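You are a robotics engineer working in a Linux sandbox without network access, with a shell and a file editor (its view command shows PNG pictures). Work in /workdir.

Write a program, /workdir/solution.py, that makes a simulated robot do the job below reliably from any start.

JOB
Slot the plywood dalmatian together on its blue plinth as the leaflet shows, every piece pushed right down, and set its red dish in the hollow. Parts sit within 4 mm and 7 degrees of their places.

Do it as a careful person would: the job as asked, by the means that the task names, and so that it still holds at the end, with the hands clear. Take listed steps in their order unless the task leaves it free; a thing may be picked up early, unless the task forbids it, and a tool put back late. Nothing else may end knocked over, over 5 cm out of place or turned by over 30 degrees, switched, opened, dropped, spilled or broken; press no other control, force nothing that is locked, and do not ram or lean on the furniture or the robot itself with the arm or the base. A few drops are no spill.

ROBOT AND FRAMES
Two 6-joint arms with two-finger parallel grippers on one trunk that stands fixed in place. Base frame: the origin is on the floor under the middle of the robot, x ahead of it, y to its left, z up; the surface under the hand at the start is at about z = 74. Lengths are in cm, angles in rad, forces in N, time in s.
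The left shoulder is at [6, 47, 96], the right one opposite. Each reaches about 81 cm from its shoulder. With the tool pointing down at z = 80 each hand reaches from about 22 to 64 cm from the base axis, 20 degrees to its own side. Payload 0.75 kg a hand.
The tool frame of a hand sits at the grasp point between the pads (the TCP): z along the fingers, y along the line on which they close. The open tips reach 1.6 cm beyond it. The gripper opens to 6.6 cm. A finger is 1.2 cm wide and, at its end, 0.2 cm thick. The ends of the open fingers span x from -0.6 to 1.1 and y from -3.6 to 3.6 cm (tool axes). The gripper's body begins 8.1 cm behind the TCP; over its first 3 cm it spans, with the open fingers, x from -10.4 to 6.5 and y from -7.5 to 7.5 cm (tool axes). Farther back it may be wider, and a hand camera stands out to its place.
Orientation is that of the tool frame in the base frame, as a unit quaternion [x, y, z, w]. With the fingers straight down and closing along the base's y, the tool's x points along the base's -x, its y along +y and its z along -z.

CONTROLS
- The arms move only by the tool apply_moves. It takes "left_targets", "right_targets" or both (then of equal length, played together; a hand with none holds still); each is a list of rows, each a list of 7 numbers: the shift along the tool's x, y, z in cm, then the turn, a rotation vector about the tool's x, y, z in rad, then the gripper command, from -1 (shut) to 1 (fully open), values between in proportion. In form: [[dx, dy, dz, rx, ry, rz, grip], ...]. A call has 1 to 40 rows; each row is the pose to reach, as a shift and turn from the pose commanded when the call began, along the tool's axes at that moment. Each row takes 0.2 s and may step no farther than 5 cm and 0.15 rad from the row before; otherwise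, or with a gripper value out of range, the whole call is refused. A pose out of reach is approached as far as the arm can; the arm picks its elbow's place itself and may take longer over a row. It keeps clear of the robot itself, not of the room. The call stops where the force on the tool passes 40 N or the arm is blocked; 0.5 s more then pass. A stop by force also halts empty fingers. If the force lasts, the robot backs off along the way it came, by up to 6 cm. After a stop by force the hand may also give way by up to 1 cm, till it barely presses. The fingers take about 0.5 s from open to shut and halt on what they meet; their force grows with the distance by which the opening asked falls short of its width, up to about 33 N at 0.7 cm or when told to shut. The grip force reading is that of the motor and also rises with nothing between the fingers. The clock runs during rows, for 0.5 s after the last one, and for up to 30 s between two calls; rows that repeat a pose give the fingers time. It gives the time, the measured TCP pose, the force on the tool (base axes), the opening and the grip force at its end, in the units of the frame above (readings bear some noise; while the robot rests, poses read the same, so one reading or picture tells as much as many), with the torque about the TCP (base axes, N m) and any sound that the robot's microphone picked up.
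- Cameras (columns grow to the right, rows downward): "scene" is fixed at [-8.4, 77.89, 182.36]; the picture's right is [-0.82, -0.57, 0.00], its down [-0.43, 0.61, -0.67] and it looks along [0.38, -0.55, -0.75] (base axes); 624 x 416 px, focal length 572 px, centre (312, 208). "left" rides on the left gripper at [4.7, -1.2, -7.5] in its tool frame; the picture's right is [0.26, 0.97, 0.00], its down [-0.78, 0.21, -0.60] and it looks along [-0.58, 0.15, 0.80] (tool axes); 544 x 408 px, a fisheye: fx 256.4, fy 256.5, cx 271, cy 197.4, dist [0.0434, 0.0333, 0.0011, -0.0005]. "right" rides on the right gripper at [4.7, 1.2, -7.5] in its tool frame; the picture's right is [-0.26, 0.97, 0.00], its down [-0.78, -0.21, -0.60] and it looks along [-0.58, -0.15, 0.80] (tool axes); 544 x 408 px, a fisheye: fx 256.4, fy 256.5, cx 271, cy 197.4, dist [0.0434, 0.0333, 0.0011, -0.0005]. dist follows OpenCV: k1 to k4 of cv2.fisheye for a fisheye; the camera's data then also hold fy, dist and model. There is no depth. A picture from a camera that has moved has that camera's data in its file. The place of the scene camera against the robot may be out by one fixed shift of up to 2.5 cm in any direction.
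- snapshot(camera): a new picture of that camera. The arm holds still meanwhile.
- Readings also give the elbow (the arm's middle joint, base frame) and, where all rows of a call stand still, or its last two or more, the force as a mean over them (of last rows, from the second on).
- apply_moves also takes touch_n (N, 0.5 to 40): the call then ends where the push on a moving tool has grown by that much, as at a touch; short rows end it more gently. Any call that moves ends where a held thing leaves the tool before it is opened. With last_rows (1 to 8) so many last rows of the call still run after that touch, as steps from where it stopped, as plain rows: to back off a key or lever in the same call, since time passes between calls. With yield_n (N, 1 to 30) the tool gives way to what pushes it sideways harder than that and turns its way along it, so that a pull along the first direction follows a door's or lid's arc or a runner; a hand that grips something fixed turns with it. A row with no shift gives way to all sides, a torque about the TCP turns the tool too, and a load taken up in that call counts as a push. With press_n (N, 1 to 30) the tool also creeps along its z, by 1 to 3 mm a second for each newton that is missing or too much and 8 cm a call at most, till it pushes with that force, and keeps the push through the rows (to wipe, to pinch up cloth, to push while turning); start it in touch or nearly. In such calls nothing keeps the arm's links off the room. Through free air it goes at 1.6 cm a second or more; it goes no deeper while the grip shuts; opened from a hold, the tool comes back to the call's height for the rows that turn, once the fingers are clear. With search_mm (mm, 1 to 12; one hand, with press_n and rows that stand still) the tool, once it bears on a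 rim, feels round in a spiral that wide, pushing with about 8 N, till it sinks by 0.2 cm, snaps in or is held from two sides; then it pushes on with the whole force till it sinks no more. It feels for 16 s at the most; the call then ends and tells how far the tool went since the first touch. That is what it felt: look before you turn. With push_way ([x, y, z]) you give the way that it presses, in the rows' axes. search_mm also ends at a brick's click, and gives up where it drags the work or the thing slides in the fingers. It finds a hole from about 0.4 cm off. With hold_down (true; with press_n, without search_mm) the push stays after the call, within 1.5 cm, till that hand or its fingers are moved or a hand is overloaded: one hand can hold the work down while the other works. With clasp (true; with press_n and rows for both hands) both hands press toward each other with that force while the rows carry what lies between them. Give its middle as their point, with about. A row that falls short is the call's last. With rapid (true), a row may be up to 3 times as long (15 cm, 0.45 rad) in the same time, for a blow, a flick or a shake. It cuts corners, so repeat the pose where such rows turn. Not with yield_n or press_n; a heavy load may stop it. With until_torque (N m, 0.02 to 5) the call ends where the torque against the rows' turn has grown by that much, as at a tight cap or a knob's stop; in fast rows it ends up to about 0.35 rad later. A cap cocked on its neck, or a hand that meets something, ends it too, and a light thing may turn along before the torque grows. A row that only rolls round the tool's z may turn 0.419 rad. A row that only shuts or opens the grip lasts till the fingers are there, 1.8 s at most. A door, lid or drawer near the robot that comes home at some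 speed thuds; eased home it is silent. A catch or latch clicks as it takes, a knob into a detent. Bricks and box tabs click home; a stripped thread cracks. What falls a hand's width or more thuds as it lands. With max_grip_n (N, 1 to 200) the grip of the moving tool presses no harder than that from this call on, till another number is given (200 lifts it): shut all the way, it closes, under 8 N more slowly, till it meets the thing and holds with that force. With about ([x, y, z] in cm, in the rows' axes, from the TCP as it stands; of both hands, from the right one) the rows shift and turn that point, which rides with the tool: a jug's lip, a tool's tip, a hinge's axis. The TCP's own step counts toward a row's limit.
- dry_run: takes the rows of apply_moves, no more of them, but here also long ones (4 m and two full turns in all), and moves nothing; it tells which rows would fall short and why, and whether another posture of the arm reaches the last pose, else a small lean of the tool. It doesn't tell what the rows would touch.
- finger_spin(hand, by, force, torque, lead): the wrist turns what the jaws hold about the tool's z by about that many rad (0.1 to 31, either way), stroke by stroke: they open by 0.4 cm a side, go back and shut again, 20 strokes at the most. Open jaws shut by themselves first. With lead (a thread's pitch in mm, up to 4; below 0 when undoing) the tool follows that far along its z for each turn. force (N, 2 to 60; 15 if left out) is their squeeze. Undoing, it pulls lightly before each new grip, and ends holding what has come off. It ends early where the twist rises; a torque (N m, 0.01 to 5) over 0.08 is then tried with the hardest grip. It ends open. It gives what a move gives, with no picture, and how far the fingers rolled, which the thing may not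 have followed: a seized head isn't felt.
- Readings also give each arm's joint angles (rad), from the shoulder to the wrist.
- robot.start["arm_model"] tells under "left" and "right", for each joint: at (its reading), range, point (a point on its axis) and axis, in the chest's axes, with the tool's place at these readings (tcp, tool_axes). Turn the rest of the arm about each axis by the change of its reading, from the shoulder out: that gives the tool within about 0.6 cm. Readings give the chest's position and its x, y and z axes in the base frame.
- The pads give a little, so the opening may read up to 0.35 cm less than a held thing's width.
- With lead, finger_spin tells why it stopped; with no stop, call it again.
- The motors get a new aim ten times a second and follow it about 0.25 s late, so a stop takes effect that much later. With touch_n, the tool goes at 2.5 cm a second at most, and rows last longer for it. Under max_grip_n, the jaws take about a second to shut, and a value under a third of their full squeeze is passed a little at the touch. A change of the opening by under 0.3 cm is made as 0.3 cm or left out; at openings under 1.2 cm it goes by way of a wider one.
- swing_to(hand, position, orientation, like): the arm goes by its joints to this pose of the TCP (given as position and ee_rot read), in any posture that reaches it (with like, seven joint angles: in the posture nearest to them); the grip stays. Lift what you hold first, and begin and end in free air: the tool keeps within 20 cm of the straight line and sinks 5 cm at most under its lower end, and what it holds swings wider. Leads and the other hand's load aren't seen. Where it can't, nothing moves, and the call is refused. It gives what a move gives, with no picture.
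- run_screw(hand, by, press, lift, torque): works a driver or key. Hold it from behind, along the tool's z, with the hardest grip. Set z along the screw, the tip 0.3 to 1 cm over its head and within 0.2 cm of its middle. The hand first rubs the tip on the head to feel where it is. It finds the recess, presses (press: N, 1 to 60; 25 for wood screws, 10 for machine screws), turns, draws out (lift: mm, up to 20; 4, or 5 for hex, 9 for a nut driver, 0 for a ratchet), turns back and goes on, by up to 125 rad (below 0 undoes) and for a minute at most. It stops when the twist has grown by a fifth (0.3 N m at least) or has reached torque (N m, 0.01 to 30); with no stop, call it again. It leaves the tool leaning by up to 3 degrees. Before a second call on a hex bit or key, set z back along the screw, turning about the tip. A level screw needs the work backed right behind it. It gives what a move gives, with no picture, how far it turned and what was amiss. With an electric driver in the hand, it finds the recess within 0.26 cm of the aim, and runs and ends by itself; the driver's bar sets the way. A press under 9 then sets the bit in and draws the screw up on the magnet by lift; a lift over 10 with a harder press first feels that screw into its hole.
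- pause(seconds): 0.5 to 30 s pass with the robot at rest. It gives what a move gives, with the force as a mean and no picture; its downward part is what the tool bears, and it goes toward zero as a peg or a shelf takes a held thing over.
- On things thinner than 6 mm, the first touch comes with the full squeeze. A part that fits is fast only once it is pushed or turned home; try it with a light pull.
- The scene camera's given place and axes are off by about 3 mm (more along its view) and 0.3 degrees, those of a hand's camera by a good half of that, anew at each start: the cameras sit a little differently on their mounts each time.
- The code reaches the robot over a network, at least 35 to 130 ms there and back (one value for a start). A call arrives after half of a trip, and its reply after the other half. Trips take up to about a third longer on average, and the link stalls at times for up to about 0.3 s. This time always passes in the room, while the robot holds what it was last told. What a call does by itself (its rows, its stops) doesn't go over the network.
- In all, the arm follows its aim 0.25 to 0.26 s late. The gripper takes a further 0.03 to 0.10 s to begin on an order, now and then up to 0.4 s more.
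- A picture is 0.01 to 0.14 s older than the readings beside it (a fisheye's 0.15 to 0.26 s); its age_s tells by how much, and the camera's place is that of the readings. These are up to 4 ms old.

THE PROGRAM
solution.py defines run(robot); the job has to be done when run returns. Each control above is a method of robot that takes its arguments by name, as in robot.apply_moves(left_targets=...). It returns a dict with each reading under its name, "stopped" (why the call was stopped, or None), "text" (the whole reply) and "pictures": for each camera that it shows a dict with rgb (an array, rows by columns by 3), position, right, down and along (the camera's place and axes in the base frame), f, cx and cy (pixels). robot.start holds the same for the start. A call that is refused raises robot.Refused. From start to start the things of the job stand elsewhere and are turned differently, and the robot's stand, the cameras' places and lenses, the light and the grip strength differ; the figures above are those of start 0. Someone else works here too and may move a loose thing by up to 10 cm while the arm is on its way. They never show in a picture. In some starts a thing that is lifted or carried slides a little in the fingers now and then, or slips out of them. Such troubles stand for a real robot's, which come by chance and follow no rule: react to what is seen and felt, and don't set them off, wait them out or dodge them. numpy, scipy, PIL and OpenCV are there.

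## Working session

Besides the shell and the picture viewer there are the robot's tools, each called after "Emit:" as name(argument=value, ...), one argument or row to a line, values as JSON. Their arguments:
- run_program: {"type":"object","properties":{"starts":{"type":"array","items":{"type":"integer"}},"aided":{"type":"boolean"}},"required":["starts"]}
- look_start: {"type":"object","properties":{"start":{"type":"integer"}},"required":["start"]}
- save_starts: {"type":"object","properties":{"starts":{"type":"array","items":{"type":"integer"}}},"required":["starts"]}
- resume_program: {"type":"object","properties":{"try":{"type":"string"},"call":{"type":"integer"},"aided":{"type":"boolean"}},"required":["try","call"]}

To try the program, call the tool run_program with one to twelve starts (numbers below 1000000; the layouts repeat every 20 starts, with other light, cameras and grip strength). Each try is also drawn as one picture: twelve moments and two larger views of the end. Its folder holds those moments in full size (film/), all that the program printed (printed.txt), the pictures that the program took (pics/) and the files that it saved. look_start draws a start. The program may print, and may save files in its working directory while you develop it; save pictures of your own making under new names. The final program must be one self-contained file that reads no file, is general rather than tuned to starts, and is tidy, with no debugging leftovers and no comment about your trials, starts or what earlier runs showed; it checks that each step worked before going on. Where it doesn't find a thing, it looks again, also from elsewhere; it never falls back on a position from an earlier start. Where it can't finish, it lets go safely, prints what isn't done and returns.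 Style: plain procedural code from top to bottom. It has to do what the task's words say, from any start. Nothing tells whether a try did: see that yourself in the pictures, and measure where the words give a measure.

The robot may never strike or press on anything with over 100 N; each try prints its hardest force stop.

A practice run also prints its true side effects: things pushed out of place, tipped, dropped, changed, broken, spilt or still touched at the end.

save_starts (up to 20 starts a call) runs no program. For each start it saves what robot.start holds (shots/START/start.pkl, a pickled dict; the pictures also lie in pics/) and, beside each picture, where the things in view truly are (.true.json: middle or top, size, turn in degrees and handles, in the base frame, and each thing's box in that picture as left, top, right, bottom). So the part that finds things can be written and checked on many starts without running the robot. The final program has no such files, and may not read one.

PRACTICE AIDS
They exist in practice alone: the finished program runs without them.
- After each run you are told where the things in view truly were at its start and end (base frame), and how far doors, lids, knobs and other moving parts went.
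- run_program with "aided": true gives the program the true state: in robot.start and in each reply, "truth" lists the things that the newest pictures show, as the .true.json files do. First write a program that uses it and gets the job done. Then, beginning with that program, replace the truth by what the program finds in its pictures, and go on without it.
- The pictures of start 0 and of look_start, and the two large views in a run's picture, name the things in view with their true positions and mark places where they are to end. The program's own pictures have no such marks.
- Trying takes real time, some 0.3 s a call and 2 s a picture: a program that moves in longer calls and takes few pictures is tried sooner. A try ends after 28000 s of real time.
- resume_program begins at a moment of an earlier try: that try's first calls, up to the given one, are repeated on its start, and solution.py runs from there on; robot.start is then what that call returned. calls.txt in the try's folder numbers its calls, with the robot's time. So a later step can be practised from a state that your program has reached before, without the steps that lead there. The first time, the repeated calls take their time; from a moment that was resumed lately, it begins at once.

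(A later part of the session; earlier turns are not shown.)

```bash
cd /workdir && wc -l dev/p*.py && cat dev/mk.sh && cat dev/p0_head.py dev/p2_arm.py dev/p3_parts.py
```

```text
    11 dev/p0_head.py
   357 dev/p1_vision.py
    76 dev/p2_arm.py
   181 dev/p3_parts.py
   112 dev/p4_motion.py
   292 dev/p5_world.py
   271 dev/p6_plan.py
   215 dev/p7_push.py
   640 dev/p8_build.py
    17 dev/pushes.py
  2172 total
cd /workdir/dev; cat p0_head.py p1_vision.py p2_arm.py p3_parts.py p4_motion.py p5_world.py p6_plan.py $(ls p7_*.py 2>/dev/null) p8_build.py tlog.py $1 > ../solution.py; python3 -m py_compile ../solution.py
import cv2
import numpy as np
from scipy import ndimage, sparse
from scipy.spatial.transform import Rotation as Rot

TABLE_Z = 74.0
EDGE_NOISE = 1.2
BLOOM = 0.45
HANDS = ('left', 'right')
ARMS, WORLD, PIECES, PLAN = {}, {}, {}, {}



# ---------------------------------------------------------------- arm kinematics

SHOULDER = {'left': np.array([6.0, 47.0, 96.0]), 'right': np.array([6.0, -47.0, 96.0])}
SENSE = {'left': -1.0, 'right': 1.0}
UPPER_ARM = np.array([5.95, 0.0, 30.0])
UPPER_LENGTH = np.linalg.norm(UPPER_ARM)
FOREARM = 30.0
HAND = 19.98
GREATEST_LEAN = 1.37
DOWN = np.diag([-1.0, 1.0, -1.0])
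HAND_BALLS = np.array([(4.8, 0, -8, 1.2)] + [(x, side * y, z, radius) for side in (1, -1) for x, y, z, radius in [
    (0, 3.9, -1.7, 1.3), (0, 3.4, -4.7, 2.7), (0, 4.2, -8.5, 3.3), (-7.9, 2.6, -10.2, 2.2)]])


def chain(hand, q):
    """The tool's pose at these six joint angles, with each joint's point and axis."""
    R, p = np.eye(3), SHOULDER[hand]
    points, axes = [], []
    for angle, axis, link in zip(q, 'zyyzyz', [0, UPPER_ARM, (0, 0, FOREARM), 0, 0, (0, 0, HAND)]):
        way = np.array([0.0, 1.0, 0.0]) if axis == 'y' else np.array([0.0, 0.0, SENSE[hand]])
        points.append(p)
        axes.append(R @ way)
        R = R @ Rot.from_rotvec(way * angle).as_matrix()
        p = p + R @ (np.zeros(3) + link)
    return pose(p, R), np.array(points), np.array(axes)


def wrist_of(hand, T):
    """The wrist's place from the shoulder, for one pose of the tool or many."""
    return T[..., :3, 3] - HAND * T[..., :3, 2] - SHOULDER[hand]


def spare_stretch(hand, T):
    """How much farther the wrist could go, with the upper arm leaning no more than it may."""
    x, y, z = np.moveaxis(wrist_of(hand, T), -1, 0)
    out = np.hypot(x, y)
    lean = np.minimum(np.arctan2(out, z), GREATEST_LEAN)
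    return FOREARM - np.hypot(out - UPPER_LENGTH * np.sin(lean), z - UPPER_LENGTH * np.cos(lean))


def off_body(T):
    """The hand's distance from the robot's platform and from the feet of its arms."""
    x, y, z = np.moveaxis(T[..., :3, :] @ np.c_[HAND_BALLS[:, :3], np.ones(len(HAND_BALLS))].T, -2, 0)
    platform = np.maximum(x - 17.8, 0) ** 2 + np.maximum(z - 82.6, 0) ** 2
    feet = np.maximum(np.hypot(x - 6, np.abs(y) - 47) - 9.5, 0) ** 2 + np.maximum(z - 104, 0) ** 2
    return (np.sqrt(np.minimum(platform, feet)) - HAND_BALLS[:, 3]).min(-1)


def spare_room(hand, T):
    return np.minimum(spare_stretch(hand, T), 4 * (off_body(T) - 1.2))


def joints_for(hand, T):
    """Joint angles with the elbow up; a pose too far off gives those of the straight arm."""
    x, y, z = np.moveaxis(wrist_of(hand, T), -1, 0)
    offset = np.arctan2(UPPER_ARM[0], UPPER_ARM[2])
    cosine = (x * x + y * y + z * z - UPPER_LENGTH ** 2 - FOREARM ** 2) / (2 * UPPER_LENGTH * FOREARM)
    bend, swing = np.arccos(np.clip(cosine, -1, 1)), np.arctan2(y, x)
    lift = np.arctan2(np.hypot(x, y), z) - np.arctan2(FOREARM * np.sin(bend), UPPER_LENGTH + FOREARM * np.cos(bend))
    a, b, c = np.moveaxis(T[..., :3, :3], (-2, -1), (0, 1))
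    a, b = np.cos(swing) * a + np.sin(swing) * b, np.cos(swing) * b - np.sin(swing) * a
    a, c = np.cos(lift + bend) * a - np.sin(lift + bend) * c, np.cos(lift + bend) * c + np.sin(lift + bend) * a
    s = SENSE[hand]
    return np.stack([s * swing, lift - offset, bend + offset, s * np.arctan2(b[2], a[2]),
                     np.arccos(np.clip(c[2], -1, 1)), s * np.arctan2(c[1], -c[0])], -1)


def leaning(position, bearing, tilt):
    """A tool pose that points down, with the camera toward the bearing and the wrist tilted that way (degrees)."""
    return pose(position, turn('z', bearing - 180) @ turn('y', -tilt) @ DOWN)


def bearing_of(way):
    return np.degrees(np.arctan2(way[1], way[0]))


# ---------------------------------------------------------------- the kit

def pairs(text):
    return [tuple(float(x) for x in pair.split(',')) for pair in text.split()]


def mirrored(text):
    """A symmetric outline from its right half."""
    half = pairs(text)
    return half + [(-u, v) for u, v in reversed(half) if u > 0]


def slot(u, mouth, floor):
    """A chamfered slot in an outline that runs anticlockwise."""
    s = np.sign(floor - mouth)
    return [(u - 0.36 * s, mouth), (u - 0.215 * s, mouth + 0.28 * s), (u - 0.215 * s, floor),
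            (u + 0.215 * s, floor), (u + 0.215 * s, mouth + 0.28 * s), (u + 0.36 * s, mouth)]


def spots(text, colour='spot'):
    """Ellipses, each given by its middle, its two radii and the angle of the first."""
    return [(circle(0, 0, 1) * (a, b) @ turn('z', angle)[:2, :2].T + (u, v), colour)
            for u, v, a, b, angle in pairs(text)]


def plywood(outline, face='white', marks=()):
    return make_shape(outline, 0.4, face, 'cut', marks)


def dish_shape():
    """A round slab with the rim drawn on it, over a slightly wider foot."""
    top = make_shape(circle(0, 0, 2.15, 32), 2.4, 'dish rim', 'dish', [(circle(0, 0, 1.85, 32), 'dish')], faces=1)
    foot = make_shape(circle(0, 0, 2.28, 32), 0.8, 'dish', 'dish', faces=1)
    return dict(top, feet=[(foot, -0.8)], points=np.r_[top['points'], foot['points'] - (0, 0, 1.6)],
                ways=np.r_[top['ways'], foot['ways']])


SHAPES = {
    'front legs': plywood(mirrored(
        '.95,6.75 1.12,6.65 1.2,6.45 1.2,2.25 .96,1.97 .9,1.83 .9,1.15 1.25,1.15 1.25,.31 1.45,0 2.44,0 2.65,.31 '
        '2.65,1.15 3,1.15 3,1.75 2.86,2.04 2.6,2.28 2.6,7.5 2.7,8 2.7,9.62 2.64,10 2.37,10.5 1.96,10.81 1.41,10.95 '
        '.36,10.95 .215,10.67 .215,9.15'),
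        marks=spots('1.9,3.57,.28,.34,166 -1.89,5.15,.33,.39,12 1.69,7.75,.33,.39,122 -1.5,9.13,.42,.49,105')),
    'hind legs': plywood(mirrored(
        '.41,6.75 .61,6.56 .77,5.94 1.06,5.38 1.34,5.09 1.7,4.78 1.7,2.3 1.4,2.01 1.3,1.85 1.3,1.15 1.7,1.15 1.7,.31 '
        '1.9,0 2.9,0 3.1,.31 3.1,1.15 3.5,1.15 3.5,1.74 3.42,1.97 3.28,2.11 2.9,2.3 2.9,5.63 3.06,6.07 3.22,6.73 '
        '3.29,7.57 3.23,8.38 3.02,9.14 2.71,9.73 2.21,10.19 2.09,10.47 1.95,10.66 1.66,10.87 1.31,10.95 .36,10.95 '
        '.215,10.67 .215,9.15'),
        marks=spots('-2.29,3.75,.29,.34,101 2,6.75,.42,.49,9 -2,8.13,.5,.59,170 1.4,9.54,.33,.39,51')),
    'backbone': plywood(
        pairs('-11,6.4 -10.62,2.37 -9.45,0') + slot(-6, 0, 2) + slot(7.2, 0, 2) + pairs('10.8,0 10.98,2.85 10.78,3')
        + slot(9.4, 3, 1.6) + pairs('7.87,3 7.6,3.9 7.4,4')
        + [p for u in (5, 2.8, 0.6, -1.6, -3.8) for p in slot(u, 4, 2)] + pairs('-5.8,4 -6.54,6.2 -6.7,6.4')
        + slot(-8.4, 6.4, 5),
        marks=spots('-.54,1,.41,.49,63 3.86,1,.41,.49,175 8.35,1.22,.33,.38,129 -4.92,1.2,.41,.49,131 '
                    '-9.21,2,.5,.59,42 1.66,2.6,.33,.39,29 -2.73,2.8,.33,.39,99 6.06,2.82,.33,.39,138 '
                    '-7.42,4.4,.41,.49,97')),
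    'large rib': plywood(mirrored(
        '.215,3 .215,.28 .36,0 1.19,0 1.63,.07 2.05,.24 2.35,.46 2.69,.9 2.86,1.35 2.9,1.66 2.9,4.2 2.86,4.63 '
        '2.68,5.14 2.4,5.49 2.05,5.77 1.61,5.95 1.21,6'),
        marks=spots('-1.49,1.61,.33,.39,106 1.8,2.41,.5,.59,144 -.2,4,.25,.29,45 -1.7,4.2,.55,.64,58 1.2,5,.38,.44,7')),
    'small rib': plywood(mirrored(
        '.215,1.8 .215,.28 .36,0 1.2,.02 1.56,.15 1.74,.29 1.99,.62 2.1,1 2.1,3.3 2.04,3.68 1.81,4.06 1.46,4.31 '
        '1.15,4.4'),
        marks=spots('-1.2,1.41,.37,.44,175 1.09,3.01,.46,.54,164 -.8,3.6,.25,.29,89')),
    'collar': plywood(mirrored(
        '.215,1.2 .215,.28 .36,0 1.2,0 1.78,.17 2,.4 2.17,.72 2.3,1.2 2.3,3.93 2.15,4.49 1.98,4.75 1.71,4.96 1.3,5.1 '
        '.36,5.1 .215,4.82 .215,3.9'), 'red', spots('1.4,2.58,.3,.3,0 -1.4,2.58,.3,.3,0', 'stud')),
    'rump': plywood(mirrored(
        '.215,1.8 .215,.28 .36,0 1.72,0 2.19,.16 2.46,.42 2.59,.74 2.59,2.47 2.47,2.94 1.56,5.08 1.34,5.33 1.07,5.46 '
        '.73,5.5 .36,5.5 .215,5.22 .215,4.4'),
        marks=spots('1.59,1.02,.29,.34,99 -1.4,2.01,.5,.59,128 1.19,3.21,.33,.39,6')),
    'tail': plywood(
        pairs('-1.55,.15 -1.43,0') + slot(-0.47, 0, 1.25)
        + pairs('.95,0 1.09,.1 1.09,2 1.33,2.73 1.48,3.27 1.55,3.98 1.54,4.44 1.39,5.19 1.17,5.69 .77,6.38 .45,6.6 '
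                '.24,6.59 .06,6.48 .02,6.27 .33,5.73 .52,5.25 .59,4.68 .5,3.98 .39,3.6 .15,3.1 -.31,2.5 -.63,2.2 '
                '-.93,2.01 -1.49,1.96 -1.55,1.78'),
        marks=spots('.63,3,.34,.4,73 1.04,4.58,.26,.3,166 .45,6.15,.42,.42,0')),
    'head': plywood(
        pairs('-3.83,4.43 -3.9,4.06 -3.89,3.27 -3.77,2.92 -3.51,2.66 -3.28,2.56 -2.9,2.53 -.95,2.53 -.62,2.32 -.49,2 '
              '-.49,0') + slot(1.92, 0, 1.4)
        + pairs('3.52,0 3.52,3.11 3.59,3.41 3.79,3.77 3.9,4.48 3.78,5.11 3.42,5.74 2.88,6.21 2.18,6.52')
        + slot(1.53, 6.58, 5) + pairs('.5,6.51 -.2,6.2 -.66,5.83 -1.12,5.14 -1.31,4.94 -1.51,4.85')
        + slot(-2.27, 4.84, 4.34) + pairs('-3.21,4.84 -3.46,4.78 -3.69,4.62'),
        marks=spots('1.01,1.64,.42,.5,20 -.88,3.34,.21,.25,120 2.92,3.63,.42,.5,97 -3.6,4.26,.45,.5,153 .03,5.03,.32,.32,0')),
    'bone': plywood(mirrored(
        '.215,1.4 .215,1 .36,.75 1.6,.75 1.65,.3 1.9,.06 2.25,0 2.6,.1 2.9,.4 3,.78 2.9,1.15 2.7,1.45 2.9,1.75 3,2.12 '
        '2.9,2.5 2.6,2.8 2.25,2.9 1.9,2.84 1.65,2.6 1.6,2.15'), 'tan'),
    'ears': plywood(mirrored(
        '.215,1.95 .215,1.07 .36,.8 1.26,.8 1.4,.67 1.68,.26 2,.02 2.6,0 2.79,.11 3,.43 3.13,.87 3.19,1.43 3.13,2.11 '
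        '2.98,2.77 2.65,3.49 2.35,3.85 2.06,4.06 1.7,4.1 1.43,4.04 1.14,4.1'), 'black'),
    'dish': dish_shape(),
    'plinth': make_shape(
        rectangle(0, 0, 30, 13), 2.8, 'blue', 'blue side',
        [(rectangle(u, side * v, 0.68, 1.68), 'blue slot') for u, v in ((-6.4, 1.95), (6.8, 2.4)) for side in (1, -1)]
        + [(circle(-11.17, -3.29, 2.35, 32), 'hollow')], 0.3),
    'rack': make_shape(rectangle(0, 0, 24, 21), 2.4, 'wood', 'wood side', step=0.3)}

UPRIGHT = turn('x', 90)

# Each rack's pieces, with their places (u, v) on it.
RACKS = {
    'left rack': {'hind legs': (-7.2, 8.25), 'front legs': (1.0, 8.25), 'rump': (8.2, 8.25),
                  'large rib a': (-7.15, 0.75), 'small rib a': (0.85, 0.75), 'large rib b': (8.1, 0.75),
                  'ears': (-7.2, -6.75), 'large rib c': (1.05, -6.75), 'small rib b': (8.2, -6.75)},
    'right rack': {'backbone': (0.0, 8.25), 'head': (-6.2, 0.75), 'tail': (2.2, 0.75), 'collar': (8.45, 0.75),
                   'bone': (-6.25, -6.75), 'dish': (5.0, -5.8)}}


def kind_of(name):
    return name[:-2] if 'rib' in name else name.split()[-1] if 'rack' in name else name


def racked(rack, name):
    """A piece's pose on its rack."""
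    u, v = RACKS[rack][name]
    return pose((u, v, 1.2)) if name == 'dish' else pose((u, v, 0), UPRIGHT)


# The leaflet's steps. For each piece: its place (u, z) on the plinth and the pieces that it slots into.
STEPS = {
    'dish': (-11.17, 2.0, ()),
    'front legs': (-6.4, 0.25, ()),
    'hind legs': (6.8, 0.25, ()),
    'backbone': (-0.4, 7.4, ('front legs', 'hind legs')),
    'large rib a': (-4.2, 6.4, ('backbone',)),
    'large rib b': (-2.0, 6.4, ('backbone',)),
    'large rib c': (0.2, 6.4, ('backbone',)),
    'small rib a': (2.4, 7.6, ('backbone',)),
    'small rib b': (4.6, 7.6, ('backbone',)),
    'collar': (-8.8, 11.2, ('backbone',)),
    'rump': (9.0, 7.2, ('backbone',)),
    'tail': (9.47, 10.35, ('rump',)),
    'head': (-10.72, 13.7, ('collar',)),
    'bone': (-12.99, 16.64, ('head',)),
    'ears': (-9.19, 16.75, ('head',))}

# For each kind of piece: the points (u, v) that have to meet their slots, and the heights above its place at
# which it can catch on a rim: first where the two slots' mouths meet, then where a mouth meets a slot's floor.
JOINTS = {
    'dish': ([(2, 0), (0, 2), (-2, 0), (0, -2)], [0.6]), 'front legs': ([(-1.95, 0), (1.95, 0)], [1.15]),
    'hind legs': ([(-2.4, 0), (2.4, 0)], [1.15]), 'backbone': ([(-6, 2), (7.2, 2)], [3.8, 2.0]),
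    'large rib': ([(0, 3)], [5.0, 3.0, 2.0]), 'small rib': ([(0, 1.8)], [3.8, 2.0]),
    'collar': ([(0, 1.2)], [2.6, 1.4]), 'rump': ([(0, 1.8)], [3.2, 1.8]), 'tail': ([(-0.47, 1.25)], [2.35, 1.25]),
    'head': ([(1.92, 1.4)], [2.6, 1.4]), 'bone': ([(0, 1.4)], [1.15, 0.65]), 'ears': ([(0, 1.95)], [2.73, 1.58])}
LENGTHWISE = ('backbone', 'tail', 'head')
HOLLOW_V = -3.29

# Where the fingertips go on each kind of piece: (u, v, the way along u that the wrist leans).
GRIPS = {
    'front legs': [(0.3, 7.8, 1)], 'hind legs': [(0.3, 7.8, 1)], 'large rib': [(1.45, 4.05, 1)],
    'small rib': [(1.35, 2.6, 1)], 'collar': [(1.1, 2.7, 1)], 'rump': [(1.0, 3.1, 1)], 'ears': [(1.5, 2.1, 1)],
    'bone': [(2.0, 1.75, 1)], 'head': [(1.5, 3.7, -1), (2.1, 3.7, 1)], 'tail': [(1.2, 3.3, -1), (0.5, 3.3, 1)],
    'backbone': [(0.2, 1.9, -1), (-2.0, 1.9, -1), (-6.9, 4.0, -1), (-1.2, 1.9, 1), (3.2, 1.9, 1), (5.5, 1.9, 1)]}

# The head's slots for the bone and the ears, and the grips that stay free once those are in.
HEAD_SLOTS = np.array([(-2.27, 4.34, 0), (1.53, 5.0, 0)])
LATE_GRIPS = {'head': [(2.9, 4.4, 1), (0.2, 4.2, -1)]}
FINGERTIP = np.array([0.45, 0.0, 1.65])


def seated(name, way=1):
    """A piece's pose on the plinth; a piece that stands across the dog may face either way."""
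    u, z = STEPS[name][:2]
    if name == 'dish':
        return pose((u, HOLLOW_V, z), turn('z', way))
    return pose((u, 0, z), UPRIGHT if name in LENGTHWISE else turn('z', 90 * way) @ UPRIGHT)


def joint_points(name):
    return np.array([(u, v, 0) for u, v in JOINTS[kind_of(name)][0]])


def joint_frame(name):
    return pose(joint_points(name).mean(0))


def hand_for(name):
    return 'left' if name in RACKS['left rack'] else 'right'
```

```bash
cd /workdir && cat dev/p4_motion.py dev/p5_world.py
```

```text
# ---------------------------------------------------------------- moving the soft arms

FULL_OPENING = 6.6
FRICTION_LAG = np.array([5, 12, 5, 3, 3, 5]) * 1e-3
LEAST_MOVE = np.array([1.5, 2, 2, 3, 3, 3]) * 1e-3
JOINT_NOISE = np.array([2, 2.5, 5, 3, 4, 3]) * 1e-3
STIFFNESS = np.array([63, 200, 200, 40, 70, 20]) * 100


def note_readings(reply):
    for hand in HANDS:
        arm = ARMS[hand]
        arm['read'] = pose(reply[hand + '_position'], Rot.from_quat(reply[hand + '_ee_rot']).as_matrix())
        arm['q'] = joints_for(hand, arm['read'])
        arm['opening'], arm['force'] = reply[hand + '_gripper_width'], reply[hand + '_force']


def start_arms(start):
    """Each joint rests off its command by a sag, and by a lag against the way it moved: 'trail' learns both."""
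    for hand in HANDS:
        ARMS[hand] = {'grip': FULL_OPENING, 'trail': np.c_[np.zeros(6), FRICTION_LAG], 'residue': np.eye(4),
                      'trail doubt': np.tile(np.diag([8e-3, 2e-3]) ** 2, (6, 1, 1)), 'way': np.zeros(6),
                      'midplane': 0.0}
    note_readings(start)
    for arm in ARMS.values():
        arm['command'] = arm['q'].copy()


def learn_trail(arm, moved, travel):
    arm['trail doubt'] += np.diag([1.2e-2, 2e-3]) ** 2 * min(travel, 0.5) + np.diag([8e-4, 2e-4]) ** 2
    for j in np.nonzero(moved)[0]:
        h, P = np.array([1, -arm['way'][j]]), arm['trail doubt'][j]
        gain = P @ h / (h @ P @ h + JOINT_NOISE[j] ** 2)
        arm['trail'][j] += gain * (arm['q'][j] - arm['command'][j] - h @ arm['trail'][j])
        P -= np.outer(gain, h @ P)
    arm['trail'][:, 1] = np.clip(arm['trail'][:, 1], 0.6 * FRICTION_LAG, 1.7 * FRICTION_LAG)


def forget_command(arm):
    """After a move that the robot ended in its own way, the command lies somewhere near the readings."""
    arm['command'], arm['trail'][:, 0] = arm['q'].copy(), 0
    arm['trail doubt'][:, 0, 0] += 12e-3 ** 2


def send(robot, hand, commands, **options):
    """Plays these joint commands, split into rows that are short enough. Tells whether they ran to their end."""
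    arm = ARMS[hand]
    rows = [arm['command']]
    for q in commands:
        d = gap(chain(hand, rows[-1])[0], chain(hand, q)[0])
        n = int(max(np.linalg.norm(d[:3]) / 4, np.linalg.norm(d[3:]) / 0.12)) + 1
        rows += list(np.linspace(rows[-1], q, n + 1)[1:])
    grip = float(np.clip(2 * arm['grip'] / FULL_OPENING - 1, -1, 1))
    for first in range(1, len(rows), 40):
        base = chain(hand, arm['command'])[0]
        targets = [gap(base, chain(hand, q)[0]).tolist() + [grip] for q in rows[first:first + 40]]
        reply = robot.apply_moves(**{hand + '_targets': targets}, **options)
        note_readings(reply)
        arm['command'] = rows[first:first + 40][-1]
        if reply['stopped'] or 'as far as' in reply['text']:
            forget_command(arm)
            return False
    return True


def follow(robot, hand, path, free=True, **options):
    """Moves the joints through these readings, leading each joint by its sag and lag."""
    arm = ARMS[hand]
    sag, lag = arm['trail'].T
    begin = last = arm['q']
    commands, slid = [arm['command']], np.zeros(6)
    for q in path:
        moves = np.abs(q - last) > LEAST_MOVE
        way = np.where(moves, np.sign(q - last), arm['way'])
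        lead = np.where(moves, way * lag - sag, commands[-1] - last)
        if (way != arm['way']).any():
            commands.append(np.where(way != arm['way'], last + lead, commands[-1]))
        slid = np.where(way == arm['way'], slid, 0) + moves * np.abs(q - last)
        last, arm['way'] = np.where(moves, q, last), way
        commands.append(np.where(moves, q + lead, commands[-1]))
    arrived = send(robot, hand, commands[1:] + commands[-1:], **options)
    if arrived and free:
        slid = np.minimum(slid, np.abs(arm['q'] - begin) + 0.02 * (len(path) > 1))
        learn_trail(arm, slid > 3e-3, np.abs(arm['q'] - begin)[:3].sum())
    return arrived


def shove(robot, hand, path):
    """Moves the joints through these readings against a load, adding what level force the fingertips need."""
    arm, force = ARMS[hand], np.zeros(2)
    sag, lag = arm['trail'].T
    for q in path + path[-1:] * 2:
        T, points, axes = chain(hand, q)
        lever = np.cross(axes, apply(T, FINGERTIP) - points)[:, :2]
        give = lever / STIFFNESS[:, None]
        arm['way'] = np.where(np.abs(q - arm['q']) > LEAST_MOVE, np.sign(q - arm['q']), arm['way'])
        command = q + arm['way'] * lag - sag + give @ force
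        if not send(robot, hand, list(np.linspace(arm['command'], command, 4)[1:]) + [command]):
            return
        miss = apply(T, FINGERTIP) - apply(arm['read'], FINGERTIP)
        force += 0.8 * np.linalg.solve(lever.T @ give + 0.06 * np.eye(2), miss[:2])
        DEBUG('   shove', miss, force, FORCE(hand))
        stuck = max(np.linalg.norm(force), np.linalg.norm(arm['force'])) > 24 or abs(miss[2]) > 1.1
        if stuck or (q is path[-1] and np.linalg.norm(miss[:2]) < 0.3):
            return


def set_grip(robot, hand, opening, **options):
    ARMS[hand]['grip'] = opening
    send(robot, hand, [ARMS[hand]['command']], **options)


# ---------------------------------------------------------------- where things are

# One Kalman filter holds each arm's joint and tool offsets and each board's x, y and yaw.
BLOCK = {'left': np.arange(0, 12), 'right': np.arange(12, 24), 'plinth': np.arange(24, 27),
         'left rack': np.arange(27, 30), 'right rack': np.arange(30, 33)}
BOARDS = ('plinth', 'left rack', 'right rack')
ARM_SIGMA = np.r_[0.02, 0.025, 0.035, 0.05, 0.05, 0.04, spread(0.4, 0.6)]
BODY_SWAY = np.r_[0.15, 0.04, 0.02, np.radians([0.3, 0.1, 0.2])]
MODEL_NOISE = spread(0.07, 0.15)


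def start_world():
    WORLD.update(x=np.zeros(33), P=np.diag(np.r_[ARM_SIGMA, ARM_SIGMA, np.ones(9)] ** 2), known=set(),
                 front=0.0, back=np.inf, hand=None)
    PLAN.clear()
    PIECES.update({name: {'on': rack, 'pose': racked(rack, name), 'done': False, 'amiss': False, 'allowed': 0.6,
                          'tries': 0} for rack in RACKS for name in RACKS[rack]})
    for hand in HANDS:
        q = joints_for(hand, leaning((40, -15 * SENSE[hand], 85), 180, 0))
        update_world(lambda x: (true_tool(hand, q, x) - chain(hand, q)[0])[:3, 3], BLOCK[hand], np.eye(3) * 0.7 ** 2)


def true_tool(hand, q, x=None):
    offsets = (WORLD['x'] if x is None else x)[BLOCK[hand]]
    return chain(hand, q + offsets[:6])[0] @ nudge(offsets[6:])


def tool_now(hand):
    """The tool's true pose, including what the last picture showed beyond the model."""
    return true_tool(hand, ARMS[hand]['q']) @ ARMS[hand]['residue']


def joints_to(hand, T):
    """The joint readings at which the tool truly has this pose."""
    offsets = WORLD['x'][BLOCK[hand]]
    return joints_for(hand, T @ inv(nudge(offsets[6:]) @ ARMS[hand]['residue'])) - offsets[:6]


def flat_pose(board, place):
    """The pose of a board that lies on the table at this place (x, y, yaw), or at these places."""
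    x, y, yaw = np.moveaxis(place, -1, 0)
    T = np.zeros(x.shape + (4, 4)) + pose((0, 0, TABLE_Z + SHAPES[kind_of(board)]['high'][2]))
    T[..., 0, 3], T[..., 1, 3] = x, y
    T[..., 0, 0], T[..., 1, 1], T[..., 1, 0], T[..., 0, 1] = np.cos(yaw), np.cos(yaw), np.sin(yaw), -np.sin(yaw)
    return T


def board_pose(board, x=None):
    return flat_pose(board, (WORLD['x'] if x is None else x)[BLOCK[board]])


def pose_of(name):
    if name in BOARDS:
        return board_pose(name)
    on = PIECES[name]['on']
    return (tool_now(on) if on in HANDS else board_pose(on) if on in BOARDS else np.eye(4)) @ PIECES[name]['pose']


def pieces_on(holder):
    return [name for name, piece in PIECES.items() if piece['on'] == holder]


def is_set(name):
    return PIECES[name]['on'] == 'plinth'


def things(boards=BOARDS, hands=()):
    """The names of these boards and of the pieces on them and in these hands."""
    return ([name for board in boards if board in WORLD['known'] for name in [board] + pieces_on(board)]
            + [name for hand in hands for name in pieces_on(hand)])


def bodies_of(names):
    return [(SHAPES[kind_of(name)], pose_of(name)) for name in names]


def slopes(function, x, columns):
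    J = np.zeros((len(function(x)), len(x)))
    J[:, columns] = np.array([function(x + 1e-5 * np.eye(len(x))[k]) - function(x) for k in columns]).T / 1e-5
    return J


def update_world(error, columns, noise):
    """An iterated Kalman update toward error(x) = 0."""
    prior, P = WORLD['x'], WORLD['P']
    x = prior
    for _ in range(3):
        J = slopes(error, x, columns)
        S = J @ P @ J.T + noise
        news = -error(x) - J @ (prior - x)
        gain = P @ J.T @ np.linalg.inv(S)
        x, before = prior + gain @ news, x
        if np.abs(x - before).max() < 2e-3:
            break
    WORLD.update(x=x, P=P - gain @ S @ gain.T)


def loosen(board, cm, degrees, at=None):
    """Adds doubt to a board's pose, and sets it if it is given."""
    k = BLOCK[board]
    WORLD['P'][k, k] += np.array([cm, cm, np.radians(degrees)]) ** 2
    if at is not None:
        WORLD['x'][k] = at


def take_view(robot, hand):
    arm = ARMS[hand]
    picture = robot.snapshot(camera=hand)['pictures'][hand]
    if 'mount' not in arm:
        arm['mount'] = inv(arm['read']) @ camera_pose(picture)
    return dict(make_view(picture, arm['mount'], arm['opening']), hand=hand, q=arm['q'])


def camera_now(hand):
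    return tool_now(hand) @ ARMS[hand]['mount']


def share_found(result, members, least=25):
    return result['hits'][members].sum() / max(result['count'][members].sum(), least)


def with_load(name):
    """A piece and, if it stands on the backbone, all that is slotted into it and so leans with it."""
    if not is_set(name) or name == 'backbone' or not STEPS[name][2]:
        return [name]
    return [name] + [top for other in pieces_on('plinth') if name in STEPS[other][2] for top in with_load(other)]


def loose_group(names, name, T, play):
    return T @ joint_frame(name), [names.index(other) for other in with_load(name)], play


def register(view, board, slack=None, camera=None):
    """Fits a board with its pieces to a view and learns from it. Gives the fit, or None if they aren't there.

    slack: for some pieces, how far each may be off its pose on the board. One piece may be missing altogether.
    """
    hand, names = view['hand'], things(hands=[view['hand']])
    wanted = [names.index(name) for name in things([board])]
    columns = np.r_[BLOCK[hand], BLOCK[board]]

    def tool_on_board(x):
        return inv(board_pose(board, x)) @ true_tool(hand, view['q'], x)

    expected = tool_on_board(WORLD['x'])
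    J = slopes(lambda x: gap(expected, tool_on_board(x)), WORLD['x'], columns)
    sigma = 1.5 * np.sqrt(np.diag(J @ WORLD['P'] @ J.T)) + spread(0.2, 0.6)
    dog = [names.index(name) for name in pieces_on(board) if board == 'plinth' and STEPS[name][2]]
    loose = [(board_pose(board) @ pose((0, 0, 9)), dog, BODY_SWAY)] if dog else []
    loose += [loose_group(names, name, pose_of(name), slack[name]) for name in STEPS if name in (slack or ())]
    fits = []
    for search, wider in [(False, 1)] * int(camera is not None or sigma[:3].max() < 0.5) + [(True, 1), (True, 1.6)]:
        result = fit(view, camera_now(hand) if camera is None else camera, sigma * wider, bodies_of(names), wanted,
                     loose, search)
        fits.append((2 * result['hits'].sum() - result['count'].sum() - 15 * wider, result))
        if share_found(result, wanted) > 0.7:
            break
    result = max(fits, key=lambda item: item[0])[1]
    worst = max(wanted[1:], key=lambda k: result['count'][k] - 2 * result['hits'][k], default=None)
    if max(share_found(result, wanted, 50), share_found(result, [k for k in wanted if k != worst], 100)) < 0.58:
        return None
    seen = inv(board_pose(board)) @ result['camera'] @ inv(ARMS[hand]['mount'])
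    result.update(names=names, board=board_pose(board))
    update_world(lambda x: gap(seen, tool_on_board(x)), columns, result['doubt'][:6, :6] + np.diag(MODEL_NOISE ** 2))
    ARMS[hand]['residue'] = inv(tool_on_board(WORLD['x'])) @ seen
    return result


# ---------------------------------------------------------------- finding the boards

MAP_X, MAP_Y = np.arange(5, 90, 0.5), np.arange(-70, 70, 0.5)


def colour_masks(rgb):
    """Blue, wood, mat and red pixels, after taking out the colour cast that the mat shows."""
    log = np.log(cv2.GaussianBlur(rgb.astype(np.float32), (0, 0), 1.2) + 8)
    warm, cool = log[..., 0] - log[..., 1], log[..., 2] - log[..., 1]
    mat = (warm < -0.17) & (cool < 0.08)
    if mat.sum() > 3000:
        warm = warm - np.clip(np.median(warm[mat]) + 0.4, -0.1, 0.1)
        cool = cool - np.clip(np.median(cool[mat]) + 0.15, -0.1, 0.1)
    return {'plinth': (cool - warm > 0.4) & (cool > 0.13), 'rack': (warm > 0.1) & (warm < 0.6) & (cool < -0.22),
            'mat': (warm < -0.2) & (cool < 0.05), 'dish': warm > 0.7}


def map_points(z):
    return np.stack(np.meshgrid(MAP_X, MAP_Y, z, indexing='ij'), -1)[:, :, 0]


def from_above(view, camera, image, z):
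    """An image of the view laid on the level z; not a number where the view doesn't show it."""
    pixels = to_pixels(view['picture'], apply(inv(camera), map_points(z)))
    return np.where(read_at(view['free'].astype(np.float32), pixels) > 0.9,
                    read_at(image.astype(np.float32), pixels), np.nan)


def likely_places(view, board):
    """Poses (x, y, yaw) of the board at the patch of its colour and size, each way round."""
    kind = kind_of(board)
    masks = colour_masks(view['picture']['rgb'])
    other = masks['mat'] | masks['rack' if kind == 'plinth' else 'plinth']
    evidence = from_above(view, camera_now(view['hand']), masks[kind] * 1.2 - other * 0.8 - 0.2, TABLE_Z + 2)
    evidence = np.nan_to_num(evidence).astype(np.float32)
    if kind == 'rack':
        evidence[:, MAP_Y * SENSE[board.split()[0]] > 12] = 0
    half = SHAPES[kind]['high'][:2]
    offsets = np.stack(np.mgrid[-42:43, -42:43], -1) * 0.5
    best = (0.35 * 16 * half.prod(), None)
    for yaw in np.arange(0, 180, 3):
        beyond = (np.abs(offsets @ turn('z', yaw)[:2, :2]) - half).max(-1)
        score = (cv2.filter2D(evidence, -1, (beyond < 0).astype(np.float32))
                 - cv2.filter2D(np.maximum(evidence, 0), -1, ((beyond > 0.8) & (beyond < 3)).astype(np.float32)))
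        i, j = np.unravel_index(score.argmax(), score.shape)
        best = max(best, (score[i, j], (MAP_X[i], MAP_Y[j], yaw)), key=lambda item: item[0])
    if best[1] is None:
        return []
    x, y, yaw = best[1]
    return [np.array([x, y, np.radians(yaw + extra)]) for extra in np.arange(0, 360, 180 if kind == 'plinth' else 90)]


def detect(view, board):
    """Looks for a board anywhere in the view. Tells whether it was found beyond doubt."""
    camera, tries = camera_now(view['hand']), []
    for place in likely_places(view, board):
        T = flat_pose(board, place)
        pixels = to_pixels(view['picture'], apply(inv(camera) @ T, OUTER_POINTS[kind_of(board)]))
        if read_at(view['free'].astype(np.float32), pixels[None]).mean() < 0.8:
            return False
        bodies = [(SHAPES[kind_of(board)], T)]
        bodies += [(SHAPES[kind_of(name)], T @ PIECES[name]['pose']) for name in pieces_on(board)]
        result = fit(dict(view, pivot=inv(camera) @ T), camera, spread(1.2, 3.5), bodies, range(len(bodies)))
        as_before = board in WORLD['known'] and np.cos(place[2] - WORLD['x'][BLOCK[board]][2]) > 0.75
        tries.append((2 * result['hits'].sum() - result['count'].sum() + 25 * as_before, place, result))
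    tries.sort(key=lambda item: -item[0])
    if not tries:
        return False
    score, place, result = tries[0]
    if score < max(50, tries[1][0] + 20) or np.trace(result['doubt'][:3, :3]) > 0.7 ** 2:
        return False
    before = WORLD['x'].copy(), WORLD['P'].copy(), set(WORLD['known'])
    loosen(board, 5, 12, place)
    WORLD['known'].add(board)
    if register(view, board, camera=result['camera']) is None:
        WORLD['x'], WORLD['P'], WORLD['known'] = before
        return False
    return True


def spot_dish(view):
    """Looks for the dish, level or leaning, at each red patch of the view and keeps how it stands.

    Tells whether it was found.
    """
    camera, best = camera_now(view['hand']), (0.55, None)
    others = bodies_of([name for name in things() if name != 'dish'])
    red = colour_masks(view['picture']['rgb'])['dish'] & view['free']
    sizes, middles = cv2.connectedComponentsWithStats(red.astype(np.uint8))[2:]
    rays = to_rays(view['picture'], middles[1:][sizes[1:, cv2.CC_STAT_AREA] > 200]) @ camera[:3, :3].T
    guesses = [(1.2, 0, 0), (3.8, 0, 0)] + [(z, way, 25) for z in (2.2, 4.5) for way in range(0, 360, 60)]
    for height, way, lean in guesses:
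        for ray in rays[rays[:, 2] < -0.3]:
            T = pose(camera[:3, 3] + ray * (TABLE_Z + height - camera[2, 3]) / ray[2], turn('z', way) @ turn('y', lean))
            if best[0] > 0.75 or T[0, 3] > WORLD['back']:
                continue
            for cm, degrees in ((0.6, 5 + lean / 4), (0.3, 2 + lean / 6)):
                result = fit(view, camera, np.zeros(6), [(SHAPES['dish'], T)] + others, [0],
                             [(T, [0], spread(cm, (degrees, degrees, 0)))])
                T = result['bodies'][0][1]
            if share_found(result, [0], 40) > 0.4: DEBUG('   dish?', view, height, way, lean, share_found(result, [0], 40), result, T[:3, 3], T[:2, 2])
            best = max(best, (share_found(result, [0], 40) - lean / 500, T), key=lambda item: item[0])
    if best[1] is not None:
        PIECES['dish'].update(on='table', pose=best[1])
    return best[1] is not None


def find_table_ends(views):
    """The table's front edge and the leaflet's foot are where the mat between the racks begins and ends."""
    middle = np.mean([board_pose(rack)[:2, 3] for rack in RACKS], 0)
    lane = np.abs(MAP_Y - middle[1]) < 12
    points = map_points(TABLE_Z)[:, lane]
    seen, mat = np.zeros((2, len(MAP_X)))
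    for view in views:
        camera = true_tool(view['hand'], view['q']) @ ARMS[view['hand']]['mount']
        laid = from_above(view, camera, colour_masks(view['picture']['rgb'])['mat'], TABLE_Z)[:, lane]
        hidden = cast(camera[:3, 3], unit(points - camera[:3, 3]).reshape(-1, 3), bodies_of(things()))[2] >= 0
        laid[hidden.reshape(laid.shape)] = np.nan
        seen, mat = seen + np.isfinite(laid).sum(1), mat + np.nansum(laid, 1)
    score = np.r_[0, np.cumsum(2 * mat / (seen + 5) - 0.9 * seen / (seen + 5) - 0.1)]
    k = np.searchsorted(MAP_X, middle[0])
    WORLD['front'], WORLD['back'] = MAP_X[score[:k].argmin()], MAP_X[k + score[k:].argmax() - 1]
```

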